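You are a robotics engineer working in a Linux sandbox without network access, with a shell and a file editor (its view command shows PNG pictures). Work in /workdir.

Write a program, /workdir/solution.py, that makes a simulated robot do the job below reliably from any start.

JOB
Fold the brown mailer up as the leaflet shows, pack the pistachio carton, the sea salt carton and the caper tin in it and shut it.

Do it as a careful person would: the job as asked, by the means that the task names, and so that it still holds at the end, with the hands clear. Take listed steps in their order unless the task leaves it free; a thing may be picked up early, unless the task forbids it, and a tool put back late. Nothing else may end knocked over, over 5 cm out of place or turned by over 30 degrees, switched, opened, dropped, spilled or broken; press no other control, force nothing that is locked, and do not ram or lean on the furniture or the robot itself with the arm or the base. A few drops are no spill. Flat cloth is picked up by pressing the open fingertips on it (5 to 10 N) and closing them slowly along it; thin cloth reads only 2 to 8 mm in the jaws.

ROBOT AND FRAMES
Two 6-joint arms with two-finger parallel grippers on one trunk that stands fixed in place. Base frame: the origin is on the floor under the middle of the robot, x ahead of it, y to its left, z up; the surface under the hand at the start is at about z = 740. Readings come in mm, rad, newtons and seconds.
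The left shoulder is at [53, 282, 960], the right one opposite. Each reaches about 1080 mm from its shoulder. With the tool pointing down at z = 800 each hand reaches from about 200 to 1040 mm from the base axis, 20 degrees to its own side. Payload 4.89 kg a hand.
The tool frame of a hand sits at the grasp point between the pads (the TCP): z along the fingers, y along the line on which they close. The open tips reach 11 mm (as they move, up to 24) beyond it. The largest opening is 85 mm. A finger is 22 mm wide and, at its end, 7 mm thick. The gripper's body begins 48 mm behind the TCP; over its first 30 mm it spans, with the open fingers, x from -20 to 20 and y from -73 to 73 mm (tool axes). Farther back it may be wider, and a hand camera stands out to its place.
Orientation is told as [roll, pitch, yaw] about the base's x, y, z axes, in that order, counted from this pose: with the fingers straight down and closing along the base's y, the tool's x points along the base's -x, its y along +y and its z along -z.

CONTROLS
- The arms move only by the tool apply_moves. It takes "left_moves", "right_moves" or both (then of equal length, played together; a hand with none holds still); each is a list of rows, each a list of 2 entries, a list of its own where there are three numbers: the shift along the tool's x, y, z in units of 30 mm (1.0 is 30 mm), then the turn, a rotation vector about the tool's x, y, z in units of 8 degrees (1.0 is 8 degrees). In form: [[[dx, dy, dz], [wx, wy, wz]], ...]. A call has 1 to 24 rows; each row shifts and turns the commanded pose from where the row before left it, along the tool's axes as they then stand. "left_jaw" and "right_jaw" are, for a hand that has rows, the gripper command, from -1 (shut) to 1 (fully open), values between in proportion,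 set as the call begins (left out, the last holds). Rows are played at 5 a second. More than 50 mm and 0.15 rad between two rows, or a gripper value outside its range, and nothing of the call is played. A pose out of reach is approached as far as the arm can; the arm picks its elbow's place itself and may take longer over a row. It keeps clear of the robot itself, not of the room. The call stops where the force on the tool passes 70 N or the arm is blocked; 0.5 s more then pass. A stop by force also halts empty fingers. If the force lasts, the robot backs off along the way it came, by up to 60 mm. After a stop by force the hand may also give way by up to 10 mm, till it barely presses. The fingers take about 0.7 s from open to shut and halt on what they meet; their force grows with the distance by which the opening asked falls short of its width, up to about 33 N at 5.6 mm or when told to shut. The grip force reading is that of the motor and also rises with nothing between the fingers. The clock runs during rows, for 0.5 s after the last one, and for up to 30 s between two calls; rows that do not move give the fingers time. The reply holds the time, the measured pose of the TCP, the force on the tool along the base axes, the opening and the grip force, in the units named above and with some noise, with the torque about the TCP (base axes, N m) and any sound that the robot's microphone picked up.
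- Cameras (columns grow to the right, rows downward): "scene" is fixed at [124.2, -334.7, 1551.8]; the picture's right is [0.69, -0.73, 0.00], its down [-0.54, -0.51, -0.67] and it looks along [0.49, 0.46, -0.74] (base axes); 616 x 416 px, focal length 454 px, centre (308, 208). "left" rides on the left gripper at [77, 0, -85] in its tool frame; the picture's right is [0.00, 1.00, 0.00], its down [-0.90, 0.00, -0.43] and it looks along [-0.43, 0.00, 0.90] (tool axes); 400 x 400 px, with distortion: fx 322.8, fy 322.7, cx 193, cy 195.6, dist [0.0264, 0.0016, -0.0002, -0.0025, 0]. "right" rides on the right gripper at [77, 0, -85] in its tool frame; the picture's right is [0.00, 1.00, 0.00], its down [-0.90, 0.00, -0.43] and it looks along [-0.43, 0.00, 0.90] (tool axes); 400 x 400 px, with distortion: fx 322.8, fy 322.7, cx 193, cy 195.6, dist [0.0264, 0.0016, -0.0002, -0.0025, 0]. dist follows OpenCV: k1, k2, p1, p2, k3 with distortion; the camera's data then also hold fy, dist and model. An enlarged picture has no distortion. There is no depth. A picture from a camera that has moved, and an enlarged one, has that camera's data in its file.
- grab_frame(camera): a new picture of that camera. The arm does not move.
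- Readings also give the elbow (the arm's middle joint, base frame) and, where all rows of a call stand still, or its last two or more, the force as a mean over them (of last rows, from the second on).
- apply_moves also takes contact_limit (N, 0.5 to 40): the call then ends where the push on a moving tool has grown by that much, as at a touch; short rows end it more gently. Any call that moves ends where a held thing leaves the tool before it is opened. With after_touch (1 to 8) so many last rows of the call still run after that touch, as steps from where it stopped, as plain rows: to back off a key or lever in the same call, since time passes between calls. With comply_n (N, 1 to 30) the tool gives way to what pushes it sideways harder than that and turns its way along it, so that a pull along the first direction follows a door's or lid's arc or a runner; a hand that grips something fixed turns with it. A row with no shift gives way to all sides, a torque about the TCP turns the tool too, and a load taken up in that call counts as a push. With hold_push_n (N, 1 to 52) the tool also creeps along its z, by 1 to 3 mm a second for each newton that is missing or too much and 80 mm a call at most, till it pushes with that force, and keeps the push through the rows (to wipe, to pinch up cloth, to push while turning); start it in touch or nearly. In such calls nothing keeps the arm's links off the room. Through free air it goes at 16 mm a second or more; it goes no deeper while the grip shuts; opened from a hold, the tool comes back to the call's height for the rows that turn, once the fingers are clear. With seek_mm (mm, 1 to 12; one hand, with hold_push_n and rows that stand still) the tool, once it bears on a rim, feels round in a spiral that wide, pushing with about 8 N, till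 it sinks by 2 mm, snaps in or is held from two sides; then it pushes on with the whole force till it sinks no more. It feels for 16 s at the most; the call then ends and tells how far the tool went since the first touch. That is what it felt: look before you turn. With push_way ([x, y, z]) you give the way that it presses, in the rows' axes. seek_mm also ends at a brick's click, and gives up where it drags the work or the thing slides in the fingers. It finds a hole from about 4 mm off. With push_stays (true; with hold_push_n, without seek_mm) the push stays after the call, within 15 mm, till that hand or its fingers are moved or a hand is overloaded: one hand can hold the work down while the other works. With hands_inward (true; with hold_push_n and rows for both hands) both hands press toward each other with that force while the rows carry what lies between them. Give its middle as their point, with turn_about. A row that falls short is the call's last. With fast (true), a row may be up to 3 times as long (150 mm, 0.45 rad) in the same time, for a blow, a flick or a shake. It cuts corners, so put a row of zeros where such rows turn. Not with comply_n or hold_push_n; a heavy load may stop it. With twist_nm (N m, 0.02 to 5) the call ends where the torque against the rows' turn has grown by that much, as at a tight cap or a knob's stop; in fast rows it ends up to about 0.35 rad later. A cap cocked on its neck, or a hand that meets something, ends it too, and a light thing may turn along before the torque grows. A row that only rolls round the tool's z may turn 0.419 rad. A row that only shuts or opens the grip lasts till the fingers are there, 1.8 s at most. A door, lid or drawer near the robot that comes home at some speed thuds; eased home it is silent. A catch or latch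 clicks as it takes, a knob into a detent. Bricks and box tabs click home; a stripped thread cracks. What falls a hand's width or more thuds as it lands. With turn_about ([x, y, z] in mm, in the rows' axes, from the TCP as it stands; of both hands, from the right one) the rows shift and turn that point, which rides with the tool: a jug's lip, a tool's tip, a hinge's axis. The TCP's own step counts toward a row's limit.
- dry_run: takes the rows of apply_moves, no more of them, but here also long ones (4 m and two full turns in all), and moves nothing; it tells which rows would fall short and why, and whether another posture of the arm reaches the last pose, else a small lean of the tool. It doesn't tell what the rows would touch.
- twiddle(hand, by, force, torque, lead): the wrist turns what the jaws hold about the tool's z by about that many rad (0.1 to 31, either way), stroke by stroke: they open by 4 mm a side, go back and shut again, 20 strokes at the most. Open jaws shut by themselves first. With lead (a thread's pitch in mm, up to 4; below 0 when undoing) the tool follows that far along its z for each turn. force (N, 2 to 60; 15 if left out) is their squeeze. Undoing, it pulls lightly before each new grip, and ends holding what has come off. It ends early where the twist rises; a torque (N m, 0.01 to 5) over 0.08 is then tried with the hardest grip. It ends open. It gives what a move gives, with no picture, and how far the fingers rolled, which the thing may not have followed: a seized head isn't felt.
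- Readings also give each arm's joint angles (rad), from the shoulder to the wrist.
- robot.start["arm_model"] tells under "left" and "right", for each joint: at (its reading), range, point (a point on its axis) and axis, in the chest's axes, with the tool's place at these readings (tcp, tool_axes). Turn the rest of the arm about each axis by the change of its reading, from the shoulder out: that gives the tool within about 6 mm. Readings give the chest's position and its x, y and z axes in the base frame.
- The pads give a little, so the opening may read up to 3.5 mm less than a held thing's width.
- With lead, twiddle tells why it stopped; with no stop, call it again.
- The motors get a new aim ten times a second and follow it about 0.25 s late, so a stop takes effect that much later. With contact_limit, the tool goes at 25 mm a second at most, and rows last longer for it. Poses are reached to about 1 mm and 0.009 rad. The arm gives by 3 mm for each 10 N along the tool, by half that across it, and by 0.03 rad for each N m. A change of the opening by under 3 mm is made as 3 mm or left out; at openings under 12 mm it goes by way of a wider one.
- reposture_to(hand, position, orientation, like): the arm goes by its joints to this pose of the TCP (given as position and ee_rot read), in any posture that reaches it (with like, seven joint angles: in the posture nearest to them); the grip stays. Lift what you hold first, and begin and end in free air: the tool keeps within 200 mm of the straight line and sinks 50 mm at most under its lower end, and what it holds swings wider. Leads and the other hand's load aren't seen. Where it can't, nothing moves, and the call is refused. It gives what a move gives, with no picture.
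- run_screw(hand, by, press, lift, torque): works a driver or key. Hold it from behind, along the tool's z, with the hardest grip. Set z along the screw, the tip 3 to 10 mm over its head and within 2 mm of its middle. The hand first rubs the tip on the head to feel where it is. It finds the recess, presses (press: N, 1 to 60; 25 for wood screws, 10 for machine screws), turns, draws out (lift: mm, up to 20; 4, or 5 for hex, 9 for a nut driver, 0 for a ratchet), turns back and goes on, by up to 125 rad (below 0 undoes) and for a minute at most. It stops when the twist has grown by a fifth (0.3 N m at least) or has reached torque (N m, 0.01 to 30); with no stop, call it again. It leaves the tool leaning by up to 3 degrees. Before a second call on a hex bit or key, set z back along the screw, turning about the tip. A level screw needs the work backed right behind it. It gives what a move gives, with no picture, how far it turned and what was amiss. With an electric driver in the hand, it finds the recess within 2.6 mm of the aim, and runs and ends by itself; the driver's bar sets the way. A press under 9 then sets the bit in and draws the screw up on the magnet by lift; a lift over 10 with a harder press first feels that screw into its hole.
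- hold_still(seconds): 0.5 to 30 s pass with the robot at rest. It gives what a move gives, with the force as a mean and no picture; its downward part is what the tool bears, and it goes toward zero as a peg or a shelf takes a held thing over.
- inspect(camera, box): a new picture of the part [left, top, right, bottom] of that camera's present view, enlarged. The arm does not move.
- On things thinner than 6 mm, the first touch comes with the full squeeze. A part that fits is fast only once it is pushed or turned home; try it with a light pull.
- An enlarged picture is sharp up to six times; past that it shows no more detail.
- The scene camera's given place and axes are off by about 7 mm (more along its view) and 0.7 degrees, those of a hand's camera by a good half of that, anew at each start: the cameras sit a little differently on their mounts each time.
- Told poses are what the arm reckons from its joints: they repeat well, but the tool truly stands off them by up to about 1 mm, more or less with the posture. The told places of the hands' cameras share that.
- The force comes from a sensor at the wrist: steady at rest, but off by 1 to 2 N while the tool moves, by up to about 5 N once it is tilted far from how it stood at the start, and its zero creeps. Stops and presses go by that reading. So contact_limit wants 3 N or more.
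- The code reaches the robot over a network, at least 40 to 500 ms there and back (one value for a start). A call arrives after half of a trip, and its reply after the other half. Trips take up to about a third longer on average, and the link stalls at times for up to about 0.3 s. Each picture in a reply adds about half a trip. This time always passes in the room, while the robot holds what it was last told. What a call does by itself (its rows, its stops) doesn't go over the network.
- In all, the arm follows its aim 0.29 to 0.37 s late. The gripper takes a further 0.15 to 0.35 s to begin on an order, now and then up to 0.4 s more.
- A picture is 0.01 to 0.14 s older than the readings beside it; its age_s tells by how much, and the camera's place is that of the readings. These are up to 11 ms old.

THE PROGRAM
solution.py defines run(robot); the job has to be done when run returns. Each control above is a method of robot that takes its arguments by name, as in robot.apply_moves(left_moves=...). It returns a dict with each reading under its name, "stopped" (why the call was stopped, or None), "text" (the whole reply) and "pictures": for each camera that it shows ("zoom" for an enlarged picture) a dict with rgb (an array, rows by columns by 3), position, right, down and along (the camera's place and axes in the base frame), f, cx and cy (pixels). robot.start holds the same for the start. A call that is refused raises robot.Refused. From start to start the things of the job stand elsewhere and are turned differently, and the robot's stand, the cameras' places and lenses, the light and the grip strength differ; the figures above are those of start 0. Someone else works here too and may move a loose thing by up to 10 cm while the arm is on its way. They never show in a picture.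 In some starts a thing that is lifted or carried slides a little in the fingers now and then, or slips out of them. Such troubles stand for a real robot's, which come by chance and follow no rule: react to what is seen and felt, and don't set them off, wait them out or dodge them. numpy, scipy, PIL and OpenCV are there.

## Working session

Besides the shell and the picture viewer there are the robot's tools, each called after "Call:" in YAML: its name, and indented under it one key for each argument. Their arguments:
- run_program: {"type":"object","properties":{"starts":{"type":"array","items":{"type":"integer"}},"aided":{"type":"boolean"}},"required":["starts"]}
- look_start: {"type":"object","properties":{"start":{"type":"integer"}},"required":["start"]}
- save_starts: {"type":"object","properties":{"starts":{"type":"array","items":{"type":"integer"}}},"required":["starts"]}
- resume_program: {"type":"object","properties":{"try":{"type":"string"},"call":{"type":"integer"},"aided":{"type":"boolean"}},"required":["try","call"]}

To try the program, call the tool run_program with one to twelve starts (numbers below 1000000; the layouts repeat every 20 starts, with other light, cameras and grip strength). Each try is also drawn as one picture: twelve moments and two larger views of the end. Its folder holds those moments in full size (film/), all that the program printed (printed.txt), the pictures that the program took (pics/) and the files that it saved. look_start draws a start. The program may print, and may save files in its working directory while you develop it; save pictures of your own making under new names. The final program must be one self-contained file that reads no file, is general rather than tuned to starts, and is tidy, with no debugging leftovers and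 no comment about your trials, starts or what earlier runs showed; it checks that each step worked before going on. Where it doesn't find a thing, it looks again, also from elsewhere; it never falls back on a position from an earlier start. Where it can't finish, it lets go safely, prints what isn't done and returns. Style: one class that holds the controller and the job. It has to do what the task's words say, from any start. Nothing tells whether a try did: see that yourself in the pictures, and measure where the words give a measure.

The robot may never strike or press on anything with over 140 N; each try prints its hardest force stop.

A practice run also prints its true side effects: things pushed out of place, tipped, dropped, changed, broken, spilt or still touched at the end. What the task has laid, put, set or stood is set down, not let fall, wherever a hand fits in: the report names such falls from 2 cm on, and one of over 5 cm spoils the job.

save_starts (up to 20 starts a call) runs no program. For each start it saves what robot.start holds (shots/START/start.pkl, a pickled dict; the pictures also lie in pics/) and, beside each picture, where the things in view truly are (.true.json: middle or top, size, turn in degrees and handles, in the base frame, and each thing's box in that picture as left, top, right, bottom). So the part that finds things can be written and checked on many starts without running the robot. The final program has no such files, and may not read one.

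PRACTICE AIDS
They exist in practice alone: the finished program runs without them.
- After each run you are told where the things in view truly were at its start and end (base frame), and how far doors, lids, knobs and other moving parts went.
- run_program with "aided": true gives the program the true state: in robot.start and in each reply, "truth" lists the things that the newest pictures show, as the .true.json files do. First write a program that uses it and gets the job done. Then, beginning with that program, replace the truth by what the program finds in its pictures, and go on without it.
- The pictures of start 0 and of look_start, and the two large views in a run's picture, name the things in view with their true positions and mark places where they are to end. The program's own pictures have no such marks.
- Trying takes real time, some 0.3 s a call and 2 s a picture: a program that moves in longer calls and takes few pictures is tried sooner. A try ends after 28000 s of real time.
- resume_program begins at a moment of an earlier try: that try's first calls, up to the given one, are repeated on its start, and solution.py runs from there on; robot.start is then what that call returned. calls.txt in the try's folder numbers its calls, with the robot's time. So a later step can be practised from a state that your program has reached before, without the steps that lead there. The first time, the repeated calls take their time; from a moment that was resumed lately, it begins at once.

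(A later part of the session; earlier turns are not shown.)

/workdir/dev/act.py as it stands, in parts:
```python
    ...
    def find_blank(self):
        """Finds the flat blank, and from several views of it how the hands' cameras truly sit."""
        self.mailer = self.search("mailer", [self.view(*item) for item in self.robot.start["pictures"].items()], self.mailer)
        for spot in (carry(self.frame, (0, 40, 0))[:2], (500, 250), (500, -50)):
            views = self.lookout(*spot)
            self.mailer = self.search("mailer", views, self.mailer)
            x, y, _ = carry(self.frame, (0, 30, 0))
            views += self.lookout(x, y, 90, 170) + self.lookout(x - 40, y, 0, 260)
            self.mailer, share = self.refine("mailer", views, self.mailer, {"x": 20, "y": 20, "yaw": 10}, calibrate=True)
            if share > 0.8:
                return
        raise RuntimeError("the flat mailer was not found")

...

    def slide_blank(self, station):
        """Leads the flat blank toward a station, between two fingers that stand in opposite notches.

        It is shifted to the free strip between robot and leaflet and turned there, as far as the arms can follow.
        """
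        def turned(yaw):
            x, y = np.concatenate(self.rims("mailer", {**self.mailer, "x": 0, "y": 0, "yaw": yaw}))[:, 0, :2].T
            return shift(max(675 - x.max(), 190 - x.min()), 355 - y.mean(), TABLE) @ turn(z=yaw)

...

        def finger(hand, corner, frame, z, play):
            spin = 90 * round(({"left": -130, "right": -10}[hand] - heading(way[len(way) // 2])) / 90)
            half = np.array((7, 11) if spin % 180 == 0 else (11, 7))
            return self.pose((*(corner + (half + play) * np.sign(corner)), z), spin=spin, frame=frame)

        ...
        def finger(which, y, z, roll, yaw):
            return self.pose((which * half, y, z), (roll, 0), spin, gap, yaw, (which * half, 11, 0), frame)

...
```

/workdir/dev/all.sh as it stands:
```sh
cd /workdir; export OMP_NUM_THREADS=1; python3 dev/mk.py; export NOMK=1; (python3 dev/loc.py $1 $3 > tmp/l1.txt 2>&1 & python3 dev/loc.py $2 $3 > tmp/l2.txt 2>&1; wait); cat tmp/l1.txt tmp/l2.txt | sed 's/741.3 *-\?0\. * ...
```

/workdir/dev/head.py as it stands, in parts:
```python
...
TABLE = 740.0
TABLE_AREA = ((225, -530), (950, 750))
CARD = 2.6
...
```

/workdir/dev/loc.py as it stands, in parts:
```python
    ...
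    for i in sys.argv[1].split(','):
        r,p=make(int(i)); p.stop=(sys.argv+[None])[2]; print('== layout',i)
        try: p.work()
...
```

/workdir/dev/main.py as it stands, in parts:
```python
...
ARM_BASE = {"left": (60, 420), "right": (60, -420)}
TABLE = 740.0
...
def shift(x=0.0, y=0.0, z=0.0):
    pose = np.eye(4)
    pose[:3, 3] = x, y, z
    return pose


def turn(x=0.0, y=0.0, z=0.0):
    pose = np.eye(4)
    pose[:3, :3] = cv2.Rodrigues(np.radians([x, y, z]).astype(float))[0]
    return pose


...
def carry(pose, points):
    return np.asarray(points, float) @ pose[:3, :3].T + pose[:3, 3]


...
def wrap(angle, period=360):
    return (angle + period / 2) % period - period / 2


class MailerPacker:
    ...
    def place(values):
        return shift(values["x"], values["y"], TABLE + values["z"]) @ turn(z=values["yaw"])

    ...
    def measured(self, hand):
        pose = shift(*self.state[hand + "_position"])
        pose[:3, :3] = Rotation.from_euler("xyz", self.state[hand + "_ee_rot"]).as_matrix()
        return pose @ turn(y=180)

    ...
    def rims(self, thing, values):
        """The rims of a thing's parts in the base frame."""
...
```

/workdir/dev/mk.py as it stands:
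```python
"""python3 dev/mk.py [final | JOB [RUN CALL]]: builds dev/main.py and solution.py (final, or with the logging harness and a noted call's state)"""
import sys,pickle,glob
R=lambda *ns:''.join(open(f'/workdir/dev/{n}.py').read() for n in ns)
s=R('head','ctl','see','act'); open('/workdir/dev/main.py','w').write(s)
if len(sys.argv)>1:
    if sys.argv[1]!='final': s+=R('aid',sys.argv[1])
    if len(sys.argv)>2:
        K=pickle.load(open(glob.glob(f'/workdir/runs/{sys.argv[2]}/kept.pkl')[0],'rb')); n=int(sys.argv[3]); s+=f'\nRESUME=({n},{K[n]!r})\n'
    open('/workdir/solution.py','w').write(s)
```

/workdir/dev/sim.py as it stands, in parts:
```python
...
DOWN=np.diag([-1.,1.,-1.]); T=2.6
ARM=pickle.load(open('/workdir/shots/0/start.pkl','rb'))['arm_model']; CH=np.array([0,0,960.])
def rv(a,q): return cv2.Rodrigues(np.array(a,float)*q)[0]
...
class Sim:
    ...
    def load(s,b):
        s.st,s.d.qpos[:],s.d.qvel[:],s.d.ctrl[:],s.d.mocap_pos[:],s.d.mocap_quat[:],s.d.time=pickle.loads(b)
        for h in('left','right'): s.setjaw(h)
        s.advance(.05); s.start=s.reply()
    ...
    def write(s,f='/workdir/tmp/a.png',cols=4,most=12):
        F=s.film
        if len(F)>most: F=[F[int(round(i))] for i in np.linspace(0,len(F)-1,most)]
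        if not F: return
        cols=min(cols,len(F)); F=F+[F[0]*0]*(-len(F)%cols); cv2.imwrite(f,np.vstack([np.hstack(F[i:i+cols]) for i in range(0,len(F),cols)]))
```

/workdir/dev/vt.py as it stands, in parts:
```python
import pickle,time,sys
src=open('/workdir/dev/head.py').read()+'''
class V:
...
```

```bash
cd /workdir && python3 - <<'E'
s=open('dev/act.py').read()
a=s.index('    def slide_blank'); b=s.index('        def finger(hand, corner')
s=s[:a]+'''    def plan_slide(self, station):
        """A pair of opposite notches, and the blank's way toward a station as far as the arms can follow them.

        The blank is shifted to the free strip between robot and leaflet, and is turned there.
        """
        def turned(yaw, lane):
            x, y = np.concatenate(self.rims("mailer", {**self.mailer, "x": 0, "y": 0, "yaw": yaw}))[:, 0, :2].T
            return shift(max(675 - x.max(), 190 - x.min()), lane - y.mean(), TABLE) @ turn(z=yaw)

        def room(corners, frame):
            left, right = (carry(frame, (*corner, 0))[:2] for corner in corners)
            bearing = np.degrees(np.arctan2(*(left - right)[::-1]))
            return min(3 * (70 - abs(wrap(bearing - 100))), left[0] - 245, right[0] - 245,
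                       np.hypot(*left - ARM_BASE["left"]) - 320, np.hypot(*right - ARM_BASE["left"]) - 285,
                       290 - abs(np.hypot(*right - ARM_BASE["right"]) - 610))

        swing = wrap(station["yaw"] - self.mailer["yaw"])
        yaws = self.mailer["yaw"] + np.linspace(0, swing, int(abs(swing) / 4) + 1)[:-2]
        pairs = [((side * 160.2, -65.2), (-side * x, y)) for side in (-1, 1) for x, y in ((160.2, 65.2), (87.7, 252))]
        plans = []
        for lane in (355, 325, 295):
            way = [turned(yaw, lane) for yaw in yaws] + [self.place(station)]
            way[:1] = [shift(*(way[0] - self.frame)[:2, 3] * share) @ self.frame for share in np.linspace(0, 0.9, 10)] + way[:1]
            for corners in pairs + [pair[::-1] for pair in pairs]:
                rooms = np.minimum.accumulate([room(corners, frame) for frame in way])
                count = np.sum(rooms >= min(rooms[0], 0))
                if rooms[0] > -30:
                    plans.append(((count + lane / 25, rooms[count - 1]), corners, way[:count]))
        if not plans:
            raise RuntimeError("the blank lies out of reach")
        return max(plans, key=lambda plan: plan[0])[1:]

    def slide_blank(self, station):
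        """Leads the flat blank between two fingers that stand on the table in opposite notches."""
        corners, way = self.plan_slide(station)

'''+s[b:]
open('dev/act.py','w').write(s)
E
sh dev/all.sh 0,1,2,3,4,5,6,7,8,9 10,11,12,13,14,15,16,17,18,19 fold_front_wall | sed 's/slide_blank t=[0-9]* #[0-9]* M=//; s/Fmax//' | tr '\n' ' ' | sed 's/== layout/\n/g' | tr -s ' '; python3 dev/mk.py job
```

```text
 0 [430.6 325.8 -37.9] [44, 44] rbody=42[linkb/beam@8] 
 1 [ 368.7 374.6 -115.4] [55, 40] [ 366.1 375.2 -113.5] [14, 20] llim=12[j3@17] [ 365.7 376.1 -113.8] [21, 12] slide_blank t=86 #39 [16, 13] [ 365.4 376.9 -114.1] [10, 15] slide_blank t=124 #57 [20, 10] slide_blank t=143 #66 [10, 13] slide_blank t=162 #75 [10, 21] Not done: folding the box, packing the goods, shutting the lid (the mailer could not be moved into place). 
 2 [430.7 325.7 -37.9] [44, 39] 
 3 [432.5 325. -37.6] [42, 38] rbody=40[linkb/beam@8] 
 4 [494.6 319.7 56.5] [57, 54] [449.1 295.2 -7.3] [30, 19] LR=-35[sho/cam@22] lbody=41[w2/up@18] llim=7[j3@18] [443. 318.7 -34.7] [49, 27] 
 5 [445.2 318.2 -38.5] [35, 37] 
 6 [432.1 325.4 -37.7] [47, 34] rbody=36[linkb/beam@8] 
 7 [432.5 324.9 -37.6] [48, 38] 
 8 [445. 321. -38.8] [42, 39] 
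 9 [442.3 316.8 -34.9] [42, 40] 
 10 [449.8 321.1 -38.5] [59, 38] 
 11 [434.6 324.8 -37.1] [48, 46] 
 12 [445.8 318.2 -38.7] [38, 37] 
 13 [435.7 273.3 -6.9] [37, 29] LR=15[sho/linkb@11] [439.9 316.3 -33.8] [17, 39] 
 14 [441.7 316. -34.9] [24, 31] 
 15 [445.7 318. -38.6] [43, 32] 
 16 [445.4 320.7 -38.9] [47, 44] 
 17 [432.3 325.2 -37.6] [46, 50] rbody=38[linkb/beam@8] 
 18 [ 369.1 373.6 -114.7] [31, 37] llim=12[j3@8] [ 368.2 376.3 -115.5] [13, 23] [ 364.5 375.1 -113.1] [13, 14] llim=12[j3@26] [ 364.2 375.9 -113.3] [20, 13] slide_blank t=106 #48 [14, 21] slide_blank t=125 #57 [11, 17] slide_blank t=144 #66 [15, 20] slide_blank t=163 #75 [15, 12] Not done: folding the box, packing the goods, shutting the lid (the mailer could not be moved into place). 
 19 [444.1 320.8 -38.7] [33, 31] 
```

```bash
cd /workdir && python3 - <<'E'
import pickle,numpy as np
c=pickle.load(open('shots/0/start.pkl','rb'))['pictures']['scene']
for u,v in((88,135),(240,60),(560,385),(600,320)):
    d=c['along']+c['right']*(u-c['cx'])/c['f']+c['down']*(v-c['cy'])/c['f']; print((c['position']+d*(740-c['position'][2])/d[2]).round())
s=open('dev/act.py').read()
s=s.replace('for lane in (355, 325, 295):','for lane in range(295, 446, 30):').replace('(count + lane / 25, rooms[count - 1])','(count - abs(lane - 355) / 40, rooms[count - 1])')
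open('dev/act.py','w').write(s)
E
sh dev/all.sh 1,4 13,18 fold_front_wall | sed 's/slide_blank t=[0-9]* #[0-9]* M=//; s/Fmax//' | tr '\n' ' ' | sed 's/== layout/\n/g' | tr -s ' '; python3 dev/mk.py job
```

```text
[434. 808. 740.]
[993. 801. 740.]
[ 656. -450.  740.]
[ 835. -455.  740.]

 1 [ 359.1 454.8 -103.1] [40, 41] [ 355.1 454.9 -100.7] [12, 31] llim=11[j3@18] slide_blank t=72 #31 [13, 12] [ 354.3 455.7 -101. ] [16, 22] slide_blank t=112 #49 [23, 23] slide_blank t=132 #58 [11, 17] slide_blank t=152 #67 [17, 12] slide_blank t=171 #76 [22, 23] Not done: folding the box, packing the goods, shutting the lid (the mailer could not be moved into place). 
 4 [494.6 319.7 56.5] [57, 54] [449.1 295.2 -7.3] [30, 19] LR=-35[sho/cam@22] lbody=41[w2/up@18] llim=7[j3@18] [443. 318.7 -34.7] [49, 27] 
 13 [436.6 244.4 -11.2] [31, 35] rbody=41[linkb/beam@9] [440. 316.2 -33.8] [36, 33] 
 18 [ 360.4 453.9 -102.6] [46, 54] llim=12[j3@8] [ 356.4 453.8 -100.4] [13, 13] llim=11[j3@17] [ 355.4 454.8 -100.8] [12, 20] slide_blank t=90 #39 [21, 11] [ 354.4 456.2 -101.3] [20, 14] slide_blank t=129 #57 [11, 12] slide_blank t=149 #66 [10, 25] slide_blank t=169 #75 [13, 11] Not done: folding the box, packing the goods, shutting the lid (the mailer could not be moved into place). 
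```

```bash
cd /workdir && python3 - <<'E'
s=open('dev/act.py').read()
a=s.index('        plans = []'); b=s.index('    def slide_blank')
s=s[:a]+'''        pairs += [pair[::-1] for pair in pairs]
        plans = []
        for lane in (355, 325, 295):
            way = [turned(yaw, lane) for yaw in yaws] + [self.place(station)]
            way[:1] = [shift(*(way[0] - self.frame)[:2, 3] * share) @ self.frame for share in np.linspace(0, 0.9, 10)] + way[:1]
            rooms = np.array([[room(corners, frame) for frame in way] for corners in pairs])
            tightest = min(rooms.max(0).min(), 5)
            for corners, count in zip(pairs, np.sum(np.minimum.accumulate(rooms, 1) >= tightest - 8, 1)):
                plans.append((tightest + count / 2 + lane / 60, corners, way[:count]))
        return max(plans, key=lambda plan: plan[0])[1:]

'''+s[b:]
s=s.replace('left[0] - 245, right[0] - 245','left[0] - 240, right[0] - 240')
open('dev/act.py','w').write(s)
s=open('dev/head.py').read()
s=s.replace('((225, -530), (950, 750))','((225, -440), (980, 790))')
open('dev/head.py','w').write(s)
E
sh dev/all.sh 1,4,6 13,18,11 fold_front_wall | sed 's/slide_blank t=[0-9]* #[0-9]* M=//; s/Fmax//' | tr '\n' ' ' | sed 's/== layout/\n/g' | tr -s ' '; python3 dev/mk.py job
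```

```text
 1 [ 369.1 314.5 -115.5] [43, 29] llim=9[j3@9] [347.5 284.3 -76.6] [41, 37] LR=9[sho/linkb@14] rbody=16[linkb/beam@16] [442. 320.4 -38.6] [22, 25] 
 4 [494.6 319.7 56.5] [57, 54] [444.3 266.4 11.9] [33, 49] [437.5 237.4 -17.8] [49, 30] LR=23[sho/linkb@30] rbody=39[linkb/beam@28] [440.2 317.4 -33.9] [26, 30] 
 6 [347.7 316.3 -78.4] [49, 47] rbody=37[linkb/beam@8] [442.9 320.4 -38.4] [33, 27] 
 13 [436.6 245.7 -15.4] [47, 35] LR=23[sho/linkb@11] rbody=39[linkb/beam@9] [439.8 316.4 -33.9] [38, 25] 
 18 [ 373.9 316.5 -118.7] [29, 20] llim=11[j3@8] [ 369.9 317.8 -116.7] [20, 14] llim=10[j3@18] [ 366.1 316.1 -114.2] [10, 12] llim=9[j3@27] [346.2 285.3 -78. ] [35, 25] LR=8[sho/linkb@32] rbody=15[linkb/beam@34] [442.9 321.5 -38.4] [23, 25] 
 11 [434.6 324.8 -37.1] [48, 46] 
```

```bash
cd /workdir && sed -i 's/max(675 - x.max(), 190 - x.min())/max(675 - x.max(), 190 - x.min(), 382)/' dev/act.py && sh dev/all.sh 1,6 18,11 fold_front_wall | sed 's/slide_blank t=[0-9]* #[0-9]* M=//; s/Fmax//' | tr '\n' ' ' | sed 's/== layout/\n/g' | tr -s ' '; python3 dev/mk.py job
```

```text
 1 [ 390.3 341.3 -111.4] [47, 34] llim=12[j3@9] [379.1 305.7 -68.5] [24, 43] LR=20[sho/linkb@14] rbody=39[linkb/beam@17] [439.3 323.6 -37.9] [42, 17] 
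 6 [379.6 333.1 -65.9] [47, 31] [433.4 319.1 -36.1] [16, 29] 
 18 [ 392.1 367.1 -106.5] [31, 37] llim=11[j3@9] [379.8 306.7 -69.8] [38, 41] LR=17[sho/linkb@14] [440.3 321. -38.3] [35, 24] 
 11 [435.6 324.2 -36.8] [46, 42] 
```

Call:
run_program:
  starts: [11,16,4,18,25,35]
  aided: true

```text
start 11: the program ran to its end; ended at 499 s after 213 calls; force stops 2, the hardest at 83 N; side effects: none; picture: runs/028_start11/film.png
truly, at the start (base frame, mm): brown mailer middle [406.0, 187.0, 741.0], turned -90.0 degrees; pistachio carton middle [340.0, -145.0, 759.0], turned -143.0 degrees; brown mailer inside top [410.0, 187.0, 743.0], turned -90.0 degrees; sea salt carton middle [392.0, -206.0, 758.0], turned -139.0 degrees; caper tin middle [447.0, -271.0, 758.0], turned -139.0 degrees; mailer leaflet middle [837.0, 299.0, 873.0], turned -77.0 degrees; brown mailer left lid wing middle [600.0, 306.0, 741.0], turned to 0.0 degrees (shut 90.0, open 0.0); brown mailer tuck flap middle [693.0, 189.0, 741.0], turned to -0.0 degrees (shut 90.0, open 0.0); brown mailer lid middle [600.0, 188.0, 741.0], turned to -0.0 degrees (shut 90.0, open 0.0); brown mailer left back ear middle [502.0, 317.0, 741.0], turned to 0.0 degrees (shut 90.0, open 0.0); red parts board middle [392.0, -206.0, 744.0], turned -139.0 degrees; brown mailer back wall middle [504.0, 188.0, 741.0], turned to -0.0 degrees (shut 90.0, open 0.0); brown mailer right lid wing middle [602.0, 71.0, 741.0], turned to 0.0 degrees (shut 90.0, open 0.0); vinegar cruet middle [525.0, -590.0, 785.0], turned 90.0 degrees; brown mailer left outer wall middle [405.0, 325.0, 741.0], turned to 0.0 degrees (shut 90.0, open 0.0); brown mailer left wall top middle [405.0, 362.0, 741.0], turned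 to 0.0 degrees (shut 90.0, open 0.0)
truly, at the end (base frame, mm): brown mailer middle [562.0, 328.0, 741.0], turned -95.0 degrees; pistachio carton middle [340.0, -145.0, 759.0], turned -143.0 degrees; brown mailer inside top [566.0, 327.0, 743.0], turned -95.0 degrees; sea salt carton middle [392.0, -206.0, 758.0], turned -139.0 degrees; caper tin middle [447.0, -271.0, 758.0], turned -139.0 degrees; brown mailer tuck flap middle [640.0, 321.0, 964.0], turned to 1.0 degrees (shut 90.0, open 0.0); brown mailer right lid wing middle [623.0, 204.0, 873.0], turned to 0.9 degrees (shut 90.0, open 0.0); brown mailer left lid wing middle [644.0, 438.0, 872.0], turned to 0.0 degrees (shut 90.0, open 0.0); brown mailer lid middle [634.0, 321.0, 872.0], turned to -0.2 degrees (shut 90.0, open 0.0); brown mailer right inner wall middle [551.0, 211.0, 818.0], turned to 66.1 degrees (shut 90.0, open 0.0); brown mailer left inner wall middle [578.0, 511.0, 814.0], turned to 0.8 degrees (shut 90.0, open 0.0); brown mailer right wall top middle [549.0, 182.0, 798.0], turned to 33.6 degrees (shut 90.0, open 0.0); brown mailer left wall top middle [576.0, 484.0, 789.0], turned to 0.3 degrees (shut 90.0, open 0.0); brown mailer right back ear middle [590.0, 222.0, 776.0], turned to 84.2 degrees (shut 90.0, open 0.0); brown mailer left back ear middle [608.0, 427.0, 776.0], turned to 84.3 degrees (shut 90.0, open 0.0); brown mailer left front ear middle [536.0, 432.0, 774.0], turned to 87.2 degrees (shut 90.0, open 0.0)
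truly, parts that move: brown mailer left lid wing turns from 90 (shut) to 0 (open) degrees: 0 at the start, 0 to 0.9 on the way, 0 at the end; brown mailer tuck flap turns from 90 (shut) to 0 (open) degrees: -0 at the start, -0 to 3.7 on the way, 1 at the end; brown mailer lid turns from 90 (shut) to 0 (open) degrees: -0 at the start, -0.2 to 10.7 on the way, -0.2 at the end; brown mailer left back ear turns from 90 (shut) to 0 (open) degrees: 0 at the start, -27.1 to 163.6 on the way, 84.3 at the end; brown mailer back wall turns from 90 (shut) to 0 (open) degrees: -0 at the start, -0 to 147.2 on the way, 86.4 at the end; brown mailer right lid wing turns from 90 (shut) to 0 (open) degrees: 0 at the start, 0 to 0.9 on the way, 0.9 at the end; brown mailer left outer wall turns from 90 (shut) to 0 (open) degrees: 0 at the start, 0 to 91 on the way, 41.4 at the end; brown mailer left wall top turns from 90 (shut) to 0 (open) degrees: 0 at the start, -0.5 to 5 on the way, 0.3 at the end

start 16: the program ran to its end; ended at 103 s after 81 calls; force stops 6, the hardest at 77 N; side effects: none; picture: runs/028_start16/film.png
truly, at the start (base frame, mm): brown mailer middle [429.0, 128.0, 741.0], turned -86.0 degrees; pistachio carton middle [285.0, -318.0, 759.0], turned -84.0 degrees; brown mailer inside top [433.0, 129.0, 743.0], turned -86.0 degrees; sea salt carton middle [364.0, -305.0, 758.0], turned -81.0 degrees; caper tin middle [448.0, -292.0, 758.0], turned -81.0 degrees; brown mailer back wall middle [527.0, 135.0, 741.0], turned to -0.0 degrees (shut 90.0, open 0.0); brown mailer lid middle [623.0, 142.0, 741.0], turned to 0.0 degrees (shut 90.0, open 0.0); brown mailer right back ear middle [535.0, 7.0, 741.0], turned to 0.0 degrees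 (shut 90.0, open 0.0); brown mailer right lid wing middle [632.0, 25.0, 741.0], turned to 0.0 degrees (shut 90.0, open 0.0); brown mailer right outer wall middle [439.0, -9.0, 741.0], turned to 0.0 degrees (shut 90.0, open 0.0); brown mailer left back ear middle [517.0, 263.0, 741.0], turned to 0.0 degrees (shut 90.0, open 0.0); brown mailer tuck flap middle [716.0, 148.0, 741.0], turned to -0.0 degrees (shut 90.0, open 0.0); brown mailer left lid wing middle [616.0, 259.0, 741.0], turned to 0.0 degrees (shut 90.0, open 0.0); brown mailer right wall top middle [441.0, -46.0, 741.0], turned to 0.0 degrees (shut 90.0, open 0.0); red parts board middle [364.0, -305.0, 744.0], turned -81.0 degrees; brown mailer right inner wall middle [444.0, -83.0, 741.0], turned to 0.0 degrees (shut 90.0, open 0.0)
truly, at the end (base frame, mm): brown mailer middle [420.0, 164.0, 742.0], turned -88.0 degrees; pistachio carton middle [285.0, -318.0, 759.0], turned -84.0 degrees; brown mailer inside top [424.0, 164.0, 743.0], turned -88.0 degrees; sea salt carton middle [364.0, -305.0, 758.0], turned -81.0 degrees; caper tin middle [448.0, -292.0, 758.0], turned -81.0 degrees; brown mailer right outer wall middle [424.0, 26.0, 742.0], turned to -0.0 degrees (shut 90.0, open 0.0); brown mailer left outer wall middle [415.0, 301.0, 742.0], turned to -0.0 degrees (shut 90.0, open 0.0); brown mailer right wall top middle [425.0, -11.0, 742.0], turned to 0.0 degrees (shut 90.0, open 0.0); brown mailer left wall top middle [414.0, 338.0, 742.0], turned to 0.0 degrees (shut 90.0, open 0.0); brown mailer left back ear middle [512.0, 295.0, 742.0], turned to 0.0 degrees (shut 90.0, open 0.0); brown mailer right inner wall middle [426.0, -48.0, 742.0], turned to 0.0 degrees (shut 90.0, open 0.0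); brown mailer right back ear middle [520.0, 38.0, 742.0], turned to 0.0 degrees (shut 90.0, open 0.0); brown mailer left inner wall middle [413.0, 375.0, 742.0], turned to 0.0 degrees (shut 90.0, open 0.0); brown mailer right front ear middle [327.0, 32.0, 742.0], turned to 0.0 degrees (shut 90.0, open 0.0); brown mailer left front ear middle [319.0, 289.0, 742.0], turned to 0.0 degrees (shut 90.0, open 0.0); brown mailer back wall middle [518.0, 166.0, 742.0], turned to -0.0 degrees (shut 90.0, open 0.0)
truly, parts that move: brown mailer back wall turns from 90 (shut) to 0 (open) degrees: -0 at the start, -0 to -0 on the way, -0 at the end; brown mailer lid turns from 90 (shut) to 0 (open) degrees: 0 at the start, 0 to 0 on the way, 0 at the end; brown mailer right back ear turns from 90 (shut) to 0 (open) degrees: 0 at the start, 0 to 0 on the way, 0 at the end; brown mailer right lid wing turns from 90 (shut) to 0 (open) degrees: 0 at the start, 0 to 0 on the way, 0 at the end; brown mailer right outer wall turns from 90 (shut) to 0 (open) degrees: 0 at the start, 0 to 0 on the way, -0 at the end; brown mailer left back ear turns from 90 (shut) to 0 (open) degrees: 0 at the start, 0 to 0 on the way, 0 at the end; brown mailer tuck flap turns from 90 (shut) to 0 (open) degrees: -0 at the start, -0 to -0 on the way, 0 at the end; brown mailer left lid wing turns from 90 (shut) to 0 (open) degrees: 0 at the start, 0 to 0 on the way, 0 at the end

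start 4: the program ran to its end; ended at 93 s after 80 calls; force stops 6, the hardest at 151 N; side effects: none; picture: runs/028_start4/film.png
truly, at the start (base frame, mm): brown mailer middle [471.0, 173.0, 741.0], turned 128.0 degrees; pistachio carton middle [517.0, -265.0, 759.0], turned -48.0 degrees; brown mailer inside top [468.0, 171.0, 743.0], turned 128.0 degrees; sea salt carton middle [573.0, -208.0, 758.0], turned -44.0 degrees; caper tin middle [632.0, -147.0, 758.0], turned -44.0 degrees; brown mailer front wall middle [549.0, 233.0, 741.0], turned to 0.0 degrees (shut 90.0, open 0.0); brown mailer left front ear middle [627.0, 131.0, 741.0], turned to -0.0 degrees (shut 90.0, open 0.0); red parts board middle [573.0, -208.0, 744.0], turned -44.0 degrees; brown mailer right front ear middle [469.0, 334.0, 741.0], turned to -0.0 degrees (shut 90.0, open 0.0); brown mailer left outer wall middle [556.0, 65.0, 741.0], turned to 0.0 degrees (shut 90.0, open 0.0); mailer leaflet middle [883.0, 284.0, 873.0], turned -95.0 degrees; brown mailer left wall top middle [579.0, 35.0, 741.0], turned to 0.0 degrees (shut 90.0, open 0.0); brown mailer right outer wall middle [387.0, 282.0, 741.0], turned to 0.0 degrees (shut 90.0, open 0.0); brown mailer left inner wall middle [601.0, 6.0, 741.0], turned to 0.0 degrees (shut 90.0, open 0.0); brown mailer back wall middle [394.0, 113.0, 741.0], turned to -0.0 degrees (shut 90.0, open 0.0); brown mailer left back ear middle [474.0, 12.0, 741.0], turned to 0.0 degrees (shut 90.0, open 0.0)
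truly, at the end (base frame, mm): brown mailer middle [479.0, 273.0, 742.0], turned 130.0 degrees; pistachio carton middle [517.0, -265.0, 759.0], turned -48.0 degrees; brown mailer inside top [476.0, 271.0, 743.0], turned 130.0 degrees; sea salt carton middle [573.0, -208.0, 758.0], turned -44.0 degrees; caper tin middle [632.0, -147.0, 758.0], turned -44.0 degrees; brown mailer left back ear middle [487.0, 113.0, 742.0], turned to 0.1 degrees (shut 90.0, open 0.0); brown mailer right front ear middle [471.0, 434.0, 742.0], turned to -0.0 degrees (shut 90.0, open 0.0); brown mailer left outer wall middle [567.0, 168.0, 742.0], turned to 0.0 degrees (shut 90.0, open 0.0); brown mailer left wall top middle [591.0, 139.0, 742.0], turned to 0.0 degrees (shut 90.0, open 0.0); brown mailer front wall middle [554.0, 336.0, 742.0], turned to 0.1 degrees (shut 90.0, open 0.0); brown mailer right outer wall middle [391.0, 379.0, 742.0], turned to 0.0 degrees (shut 90.0, open 0.0); brown mailer left lid wing middle [404.0, 58.0, 742.0], turned to 0.0 degrees (shut 90.0, open 0.0); brown mailer back wall middle [403.0, 211.0, 742.0], turned to -0.0 degrees (shut 90.0, open 0.0); brown mailer right wall top middle [367.0, 408.0, 742.0], turned to -0.0 degrees (shut 90.0, open 0.0); brown mailer left inner wall middle [614.0, 111.0, 742.0], turned to 0.0 degrees (shut 90.0, open 0.0); brown mailer right inner wall middle [343.0, 436.0, 742.0], turned to 0.0 degrees (shut 90.0, open 0.0)
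truly, parts that move: brown mailer front wall turns from 90 (shut) to 0 (open) degrees: 0 at the start, 0 to 0.1 on the way, 0.1 at the end; brown mailer left front ear turns from 90 (shut) to 0 (open) degrees: -0 at the start, -0 to -0 on the way, -0 at the end; brown mailer right front ear turns from 90 (shut) to 0 (open) degrees: -0 at the start, -0 to 0.3 on the way, -0 at the end; brown mailer left outer wall turns from 90 (shut) to 0 (open) degrees: 0 at the start, 0 to 0 on the way, 0 at the end; brown mailer left wall top turns from 90 (shut) to 0 (open) degrees: 0 at the start, 0 to 0 on the way, 0 at the end; brown mailer right outer wall turns from 90 (shut) to 0 (open) degrees: 0 at the start, 0 to 0 on the way, 0 at the end; brown mailer left inner wall turns from 90 (shut) to 0 (open) degrees: 0 at the start, 0 to 0 on the way, 0 at the end; brown mailer back wall turns from 90 (shut) to 0 (open) degrees: -0 at the start, -0 to -0 on the way, -0 at the end

start 18: the program ran to its end; ended at 79 s after 58 calls; force stops 1, the hardest at 82 N; side effects: none; picture: runs/028_start18/film.png
truly, at the start (base frame, mm): brown mailer middle [423.0, 251.0, 741.0], turned -136.0 degrees; pistachio carton middle [422.0, -182.0, 759.0], turned 22.0 degrees; brown mailer inside top [426.0, 248.0, 743.0], turned -136.0 degrees; sea salt carton middle [388.0, -110.0, 758.0], turned 25.0 degrees; caper tin middle [352.0, -33.0, 758.0], turned 25.0 degrees; mailer leaflet middle [858.0, 270.0, 873.0], turned -98.0 degrees; brown mailer left inner wall middle [577.0, 397.0, 741.0], turned to 0.0 degrees (shut 90.0, open 0.0); brown mailer left wall top middle [550.0, 371.0, 741.0], turned to 0.0 degrees (shut 90.0, open 0.0); brown mailer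 left back ear middle [583.0, 269.0, 741.0], turned to 0.0 degrees (shut 90.0, open 0.0); brown mailer left outer wall middle [523.0, 345.0, 741.0], turned to 0.0 degrees (shut 90.0, open 0.0); brown mailer left lid wing middle [643.0, 190.0, 741.0], turned to 0.0 degrees (shut 90.0, open 0.0); brown mailer right lid wing middle [473.0, 28.0, 741.0], turned to 0.0 degrees (shut 90.0, open 0.0); brown mailer tuck flap middle [621.0, 43.0, 741.0], turned to -0.0 degrees (shut 90.0, open 0.0); red parts board middle [388.0, -110.0, 744.0], turned 25.0 degrees; brown mailer lid middle [557.0, 110.0, 741.0], turned to 0.0 degrees (shut 90.0, open 0.0); brown mailer left front ear middle [450.0, 409.0, 741.0], turned to -0.0 degrees (shut 90.0, open 0.0)
truly, at the end (base frame, mm): brown mailer middle [385.0, 371.0, 742.0], turned -107.0 degrees; pistachio carton middle [422.0, -182.0, 759.0], turned 22.0 degrees; brown mailer inside top [389.0, 370.0, 743.0], turned -107.0 degrees; sea salt carton middle [388.0, -110.0, 758.0], turned 25.0 degrees; caper tin middle [352.0, -33.0, 758.0], turned 25.0 degrees; brown mailer right back ear middle [440.0, 220.0, 742.0], turned to 0.1 degrees (shut 90.0, open 0.0); brown mailer left outer wall middle [425.0, 503.0, 742.0], turned to 0.0 degrees (shut 90.0, open 0.0); brown mailer left wall top middle [436.0, 538.0, 742.0], turned to -0.0 degrees (shut 90.0, open 0.0); brown mailer left inner wall middle [447.0, 574.0, 742.0], turned to 0.0 degrees (shut 90.0, open 0.0); brown mailer left back ear middle [515.0, 466.0, 742.0], turned to 0.0 degrees (shut 90.0, open 0.0); brown mailer right lid wing middle [538.0, 202.0, 742.0], turned to 0.0 degrees (shut 90.0, open 0.0); brown mailer right outer wall middle [345.0, 240.0, 742.0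], turned to 0.0 degrees (shut 90.0, open 0.0); brown mailer back wall middle [479.0, 343.0, 742.0], turned to -0.0 degrees (shut 90.0, open 0.0); brown mailer right wall top middle [334.0, 204.0, 742.0], turned to 0.0 degrees (shut 90.0, open 0.0); brown mailer left front ear middle [330.0, 522.0, 742.0], turned to 0.0 degrees (shut 90.0, open 0.0); brown mailer right inner wall middle [324.0, 169.0, 742.0], turned to 0.0 degrees (shut 90.0, open 0.0)
truly, parts that move: brown mailer left inner wall turns from 90 (shut) to 0 (open) degrees: 0 at the start, 0 to 0 on the way, 0 at the end; brown mailer left wall top turns from 90 (shut) to 0 (open) degrees: 0 at the start, 0 to 0 on the way, -0 at the end; brown mailer left back ear turns from 90 (shut) to 0 (open) degrees: 0 at the start, 0 to 0 on the way, 0 at the end; brown mailer left outer wall turns from 90 (shut) to 0 (open) degrees: 0 at the start, 0 to 0 on the way, 0 at the end; brown mailer left lid wing turns from 90 (shut) to 0 (open) degrees: 0 at the start, 0 to 0 on the way, 0 at the end; brown mailer right lid wing turns from 90 (shut) to 0 (open) degrees: 0 at the start, 0 to 0 on the way, 0 at the end; brown mailer tuck flap turns from 90 (shut) to 0 (open) degrees: -0 at the start, -0 to -0 on the way, -0 at the end; brown mailer lid turns from 90 (shut) to 0 (open) degrees: 0 at the start, 0 to 0 on the way, 0 at the end

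start 25: the program ran to its end; ended at 553 s after 271 calls; force stops 4, the hardest at 116 N; side effects: none; picture: runs/028_start25/film.png
truly, at the start (base frame, mm): brown mailer middle [588.0, 268.0, 741.0], turned -84.0 degrees; pistachio carton middle [502.0, -208.0, 759.0], turned -54.0 degrees; brown mailer inside top [592.0, 268.0, 743.0], turned -84.0 degrees; sea salt carton middle [564.0, -157.0, 758.0], turned -51.0 degrees; caper tin middle [630.0, -103.0, 758.0], turned -51.0 degrees; brown mailer back wall middle [686.0, 278.0, 741.0], turned to -0.0 degrees (shut 90.0, open 0.0); brown mailer left outer wall middle [575.0, 405.0, 741.0], turned to 0.0 degrees (shut 90.0, open 0.0); brown mailer left back ear middle [672.0, 406.0, 741.0], turned to 0.0 degrees (shut 90.0, open 0.0); brown mailer front wall middle [491.0, 258.0, 741.0], turned to 0.0 degrees (shut 90.0, open 0.0); red parts board middle [564.0, -157.0, 744.0], turned -51.0 degrees; brown mailer left wall top middle [571.0, 442.0, 741.0], turned to 0.0 degrees (shut 90.0, open 0.0); brown mailer right outer wall middle [602.0, 131.0, 741.0], turned to 0.0 degrees (shut 90.0, open 0.0); brown mailer lid middle [782.0, 288.0, 741.0], turned to 0.0 degrees (shut 90.0, open 0.0); brown mailer right back ear middle [698.0, 150.0, 741.0], turned to 0.0 degrees (shut 90.0, open 0.0); brown mailer left front ear middle [479.0, 386.0, 741.0], turned to -0.0 degrees (shut 90.0, open 0.0); brown mailer left lid wing middle [771.0, 405.0, 741.0], turned to 0.0 degrees (shut 90.0, open 0.0)
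truly, at the end (base frame, mm): brown mailer middle [559.0, 320.0, 741.0], turned -95.0 degrees; pistachio carton middle [502.0, -208.0, 759.0], turned -54.0 degrees; brown mailer inside top [563.0, 320.0, 743.0], turned -95.0 degrees; sea salt carton middle [564.0, -157.0, 758.0], turned -51.0 degrees; caper tin middle [630.0, -103.0, 758.0], turned -51.0 degrees; brown mailer tuck flap middle [635.0, 313.0, 964.0], turned to 1.0 degrees (shut 90.0, open 0.0); brown mailer right lid wing middle [620.0, 197.0, 873.0], turned to 0.0 degrees (shut 90.0, open 0.0); brown mailer left lid wing middle [641.0, 431.0, 873.0], turned to 0.1 degrees (shut 90.0, open 0.0); brown mailer right inner wall middle [548.0, 195.0, 827.0], turned to 35.0 degrees (shut 90.0, open 0.0); brown mailer lid middle [630.0, 314.0, 872.0], turned to -0.1 degrees (shut 90.0, open 0.0); brown mailer left inner wall middle [576.0, 506.0, 811.0], turned to 0.7 degrees (shut 90.0, open 0.0); brown mailer right wall top middle [547.0, 174.0, 798.0], turned to 42.3 degrees (shut 90.0, open 0.0); brown mailer left wall top middle [573.0, 478.0, 787.0], turned to 0.1 degrees (shut 90.0, open 0.0); brown mailer right back ear middle [587.0, 215.0, 776.0], turned to 84.5 degrees (shut 90.0, open 0.0); brown mailer left front ear middle [532.0, 425.0, 775.0], turned to 84.8 degrees (shut 90.0, open 0.0); brown mailer left back ear middle [605.0, 419.0, 776.0], turned to 85.2 degrees (shut 90.0, open 0.0)
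truly, parts that move: brown mailer back wall turns from 90 (shut) to 0 (open) degrees: -0 at the start, -0.3 to 149.7 on the way, 86.8 at the end; brown mailer left outer wall turns from 90 (shut) to 0 (open) degrees: 0 at the start, 0 to 90.4 on the way, 39.7 at the end; brown mailer left back ear turns from 90 (shut) to 0 (open) degrees: 0 at the start, -35.7 to 162.1 on the way, 85.2 at the end; brown mailer front wall turns from 90 (shut) to 0 (open) degrees: 0 at the start, -0.5 to 150.4 on the way, 87.9 at the end; brown mailer left wall top turns from 90 (shut) to 0 (open) degrees: 0 at the start, -0.5 to 5 on the way, 0.1 at the end; brown mailer right outer wall turns from 90 (shut) to 0 (open) degrees: 0 at the start, 0 to 91.7 on the way, 55.4 at the end; brown mailer lid turns from 90 (shut) to 0 (open) degrees: 0 at the start, -0.1 to 11.2 on the way, -0.1 at the end; brown mailer right back ear turns from 90 (shut) to 0 (open) degrees: 0 at the start, -35.7 to 161.9 on the way, 84.5 at the end

start 35: the program ran to its end; ended at 650 s after 245 calls; force stops 1, the hardest at 70 N; side effects: none; picture: runs/028_start35/film.png
truly, at the start (base frame, mm): brown mailer middle [557.0, 103.0, 741.0], turned -73.0 degrees; pistachio carton middle [750.0, -250.0, 759.0], turned 122.0 degrees; brown mailer inside top [561.0, 104.0, 743.0], turned -73.0 degrees; sea salt carton middle [685.0, -296.0, 758.0], turned 125.0 degrees; caper tin middle [615.0, -345.0, 758.0], turned 125.0 degrees; red parts board middle [685.0, -296.0, 744.0], turned 125.0 degrees; brown mailer left outer wall middle [517.0, 234.0, 741.0], turned to 0.0 degrees (shut 90.0, open 0.0); brown mailer left wall top middle [506.0, 270.0, 741.0], turned to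 0.0 degrees (shut 90.0, open 0.0); brown mailer left front ear middle [427.0, 197.0, 741.0], turned to -0.0 degrees (shut 90.0, open 0.0); brown mailer front wall middle [464.0, 74.0, 741.0], turned to 0.0 degrees (shut 90.0, open 0.0); brown mailer left back ear middle [612.0, 254.0, 741.0], turned to 0.0 degrees (shut 90.0, open 0.0); brown mailer back wall middle [651.0, 131.0, 741.0], turned to -0.0 degrees (shut 90.0, open 0.0); brown mailer left inner wall middle [495.0, 305.0, 741.0], turned to 0.0 degrees (shut 90.0, open 0.0); vinegar cruet middle [675.0, -640.0, 785.0], turned 90.0 degrees; brown mailer right outer wall middle [597.0, -29.0, 741.0], turned to 0.0 degrees (shut 90.0, open 0.0); brown mailer left lid wing middle [709.0, 272.0, 741.0], turned to 0.0 degrees (shut 90.0, open 0.0)
truly, at the end (base frame, mm): brown mailer middle [561.0, 314.0, 741.0], turned -95.0 degrees; brown mailer inside top [565.0, 314.0, 743.0], turned -95.0 degrees; brown mailer tuck flap middle [629.0, 309.0, 965.0], turned to 1.0 degrees (shut 90.0, open 0.0); brown mailer right lid wing middle [618.0, 192.0, 873.0], turned to 0.0 degrees (shut 90.0, open 0.0); brown mailer left lid wing middle [638.0, 426.0, 873.0], turned to 0.0 degrees (shut 90.0, open 0.0); brown mailer lid middle [628.0, 309.0, 872.0], turned to -0.1 degrees (shut 90.0, open 0.0); brown mailer left inner wall middle [572.0, 441.0, 814.0], turned to 42.7 degrees (shut 90.0, open 0.0); brown mailer right wall top middle [553.0, 215.0, 810.0], turned to 81.6 degrees (shut 90.0, open 0.0); brown mailer left wall top middle [574.0, 467.0, 790.0], turned to 56.8 degrees (shut 90.0, open 0.0); brown mailer right inner wall middle [553.0, 218.0, 777.0], turned to 97.7 degrees (shut 90.0, open 0.0); brown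 mailer right outer wall middle [552.0, 211.0, 776.0], turned to 89.6 degrees (shut 90.0, open 0.0); brown mailer right back ear middle [588.0, 212.0, 775.0], turned to 89.6 degrees (shut 90.0, open 0.0); brown mailer left front ear middle [534.0, 419.0, 775.0], turned to 85.0 degrees (shut 90.0, open 0.0); brown mailer right front ear middle [517.0, 218.0, 775.0], turned to 89.6 degrees (shut 90.0, open 0.0); brown mailer left back ear middle [606.0, 413.0, 775.0], turned to 85.0 degrees (shut 90.0, open 0.0); brown mailer left outer wall middle [572.0, 443.0, 764.0], turned to 41.6 degrees (shut 90.0, open 0.0)
truly, parts that move: brown mailer left outer wall turns from 90 (shut) to 0 (open) degrees: 0 at the start, 0 to 91.5 on the way, 41.6 at the end; brown mailer left wall top turns from 90 (shut) to 0 (open) degrees: 0 at the start, -0.5 to 99.7 on the way, 56.8 at the end; brown mailer left front ear turns from 90 (shut) to 0 (open) degrees: -0 at the start, -42.3 to 161.9 on the way, 85 at the end; brown mailer front wall turns from 90 (shut) to 0 (open) degrees: 0 at the start, 0 to 150.4 on the way, 88.8 at the end; brown mailer left back ear turns from 90 (shut) to 0 (open) degrees: 0 at the start, -42.8 to 164.1 on the way, 85 at the end; brown mailer back wall turns from 90 (shut) to 0 (open) degrees: -0 at the start, -0 to 151.5 on the way, 88.8 at the end; brown mailer left inner wall turns from 90 (shut) to 0 (open) degrees: 0 at the start, 0 to 76.2 on the way, 42.7 at the end; brown mailer right outer wall turns from 90 (shut) to 0 (open) degrees: 0 at the start, 0 to 91.1 on the way, 89.6 at the end
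```

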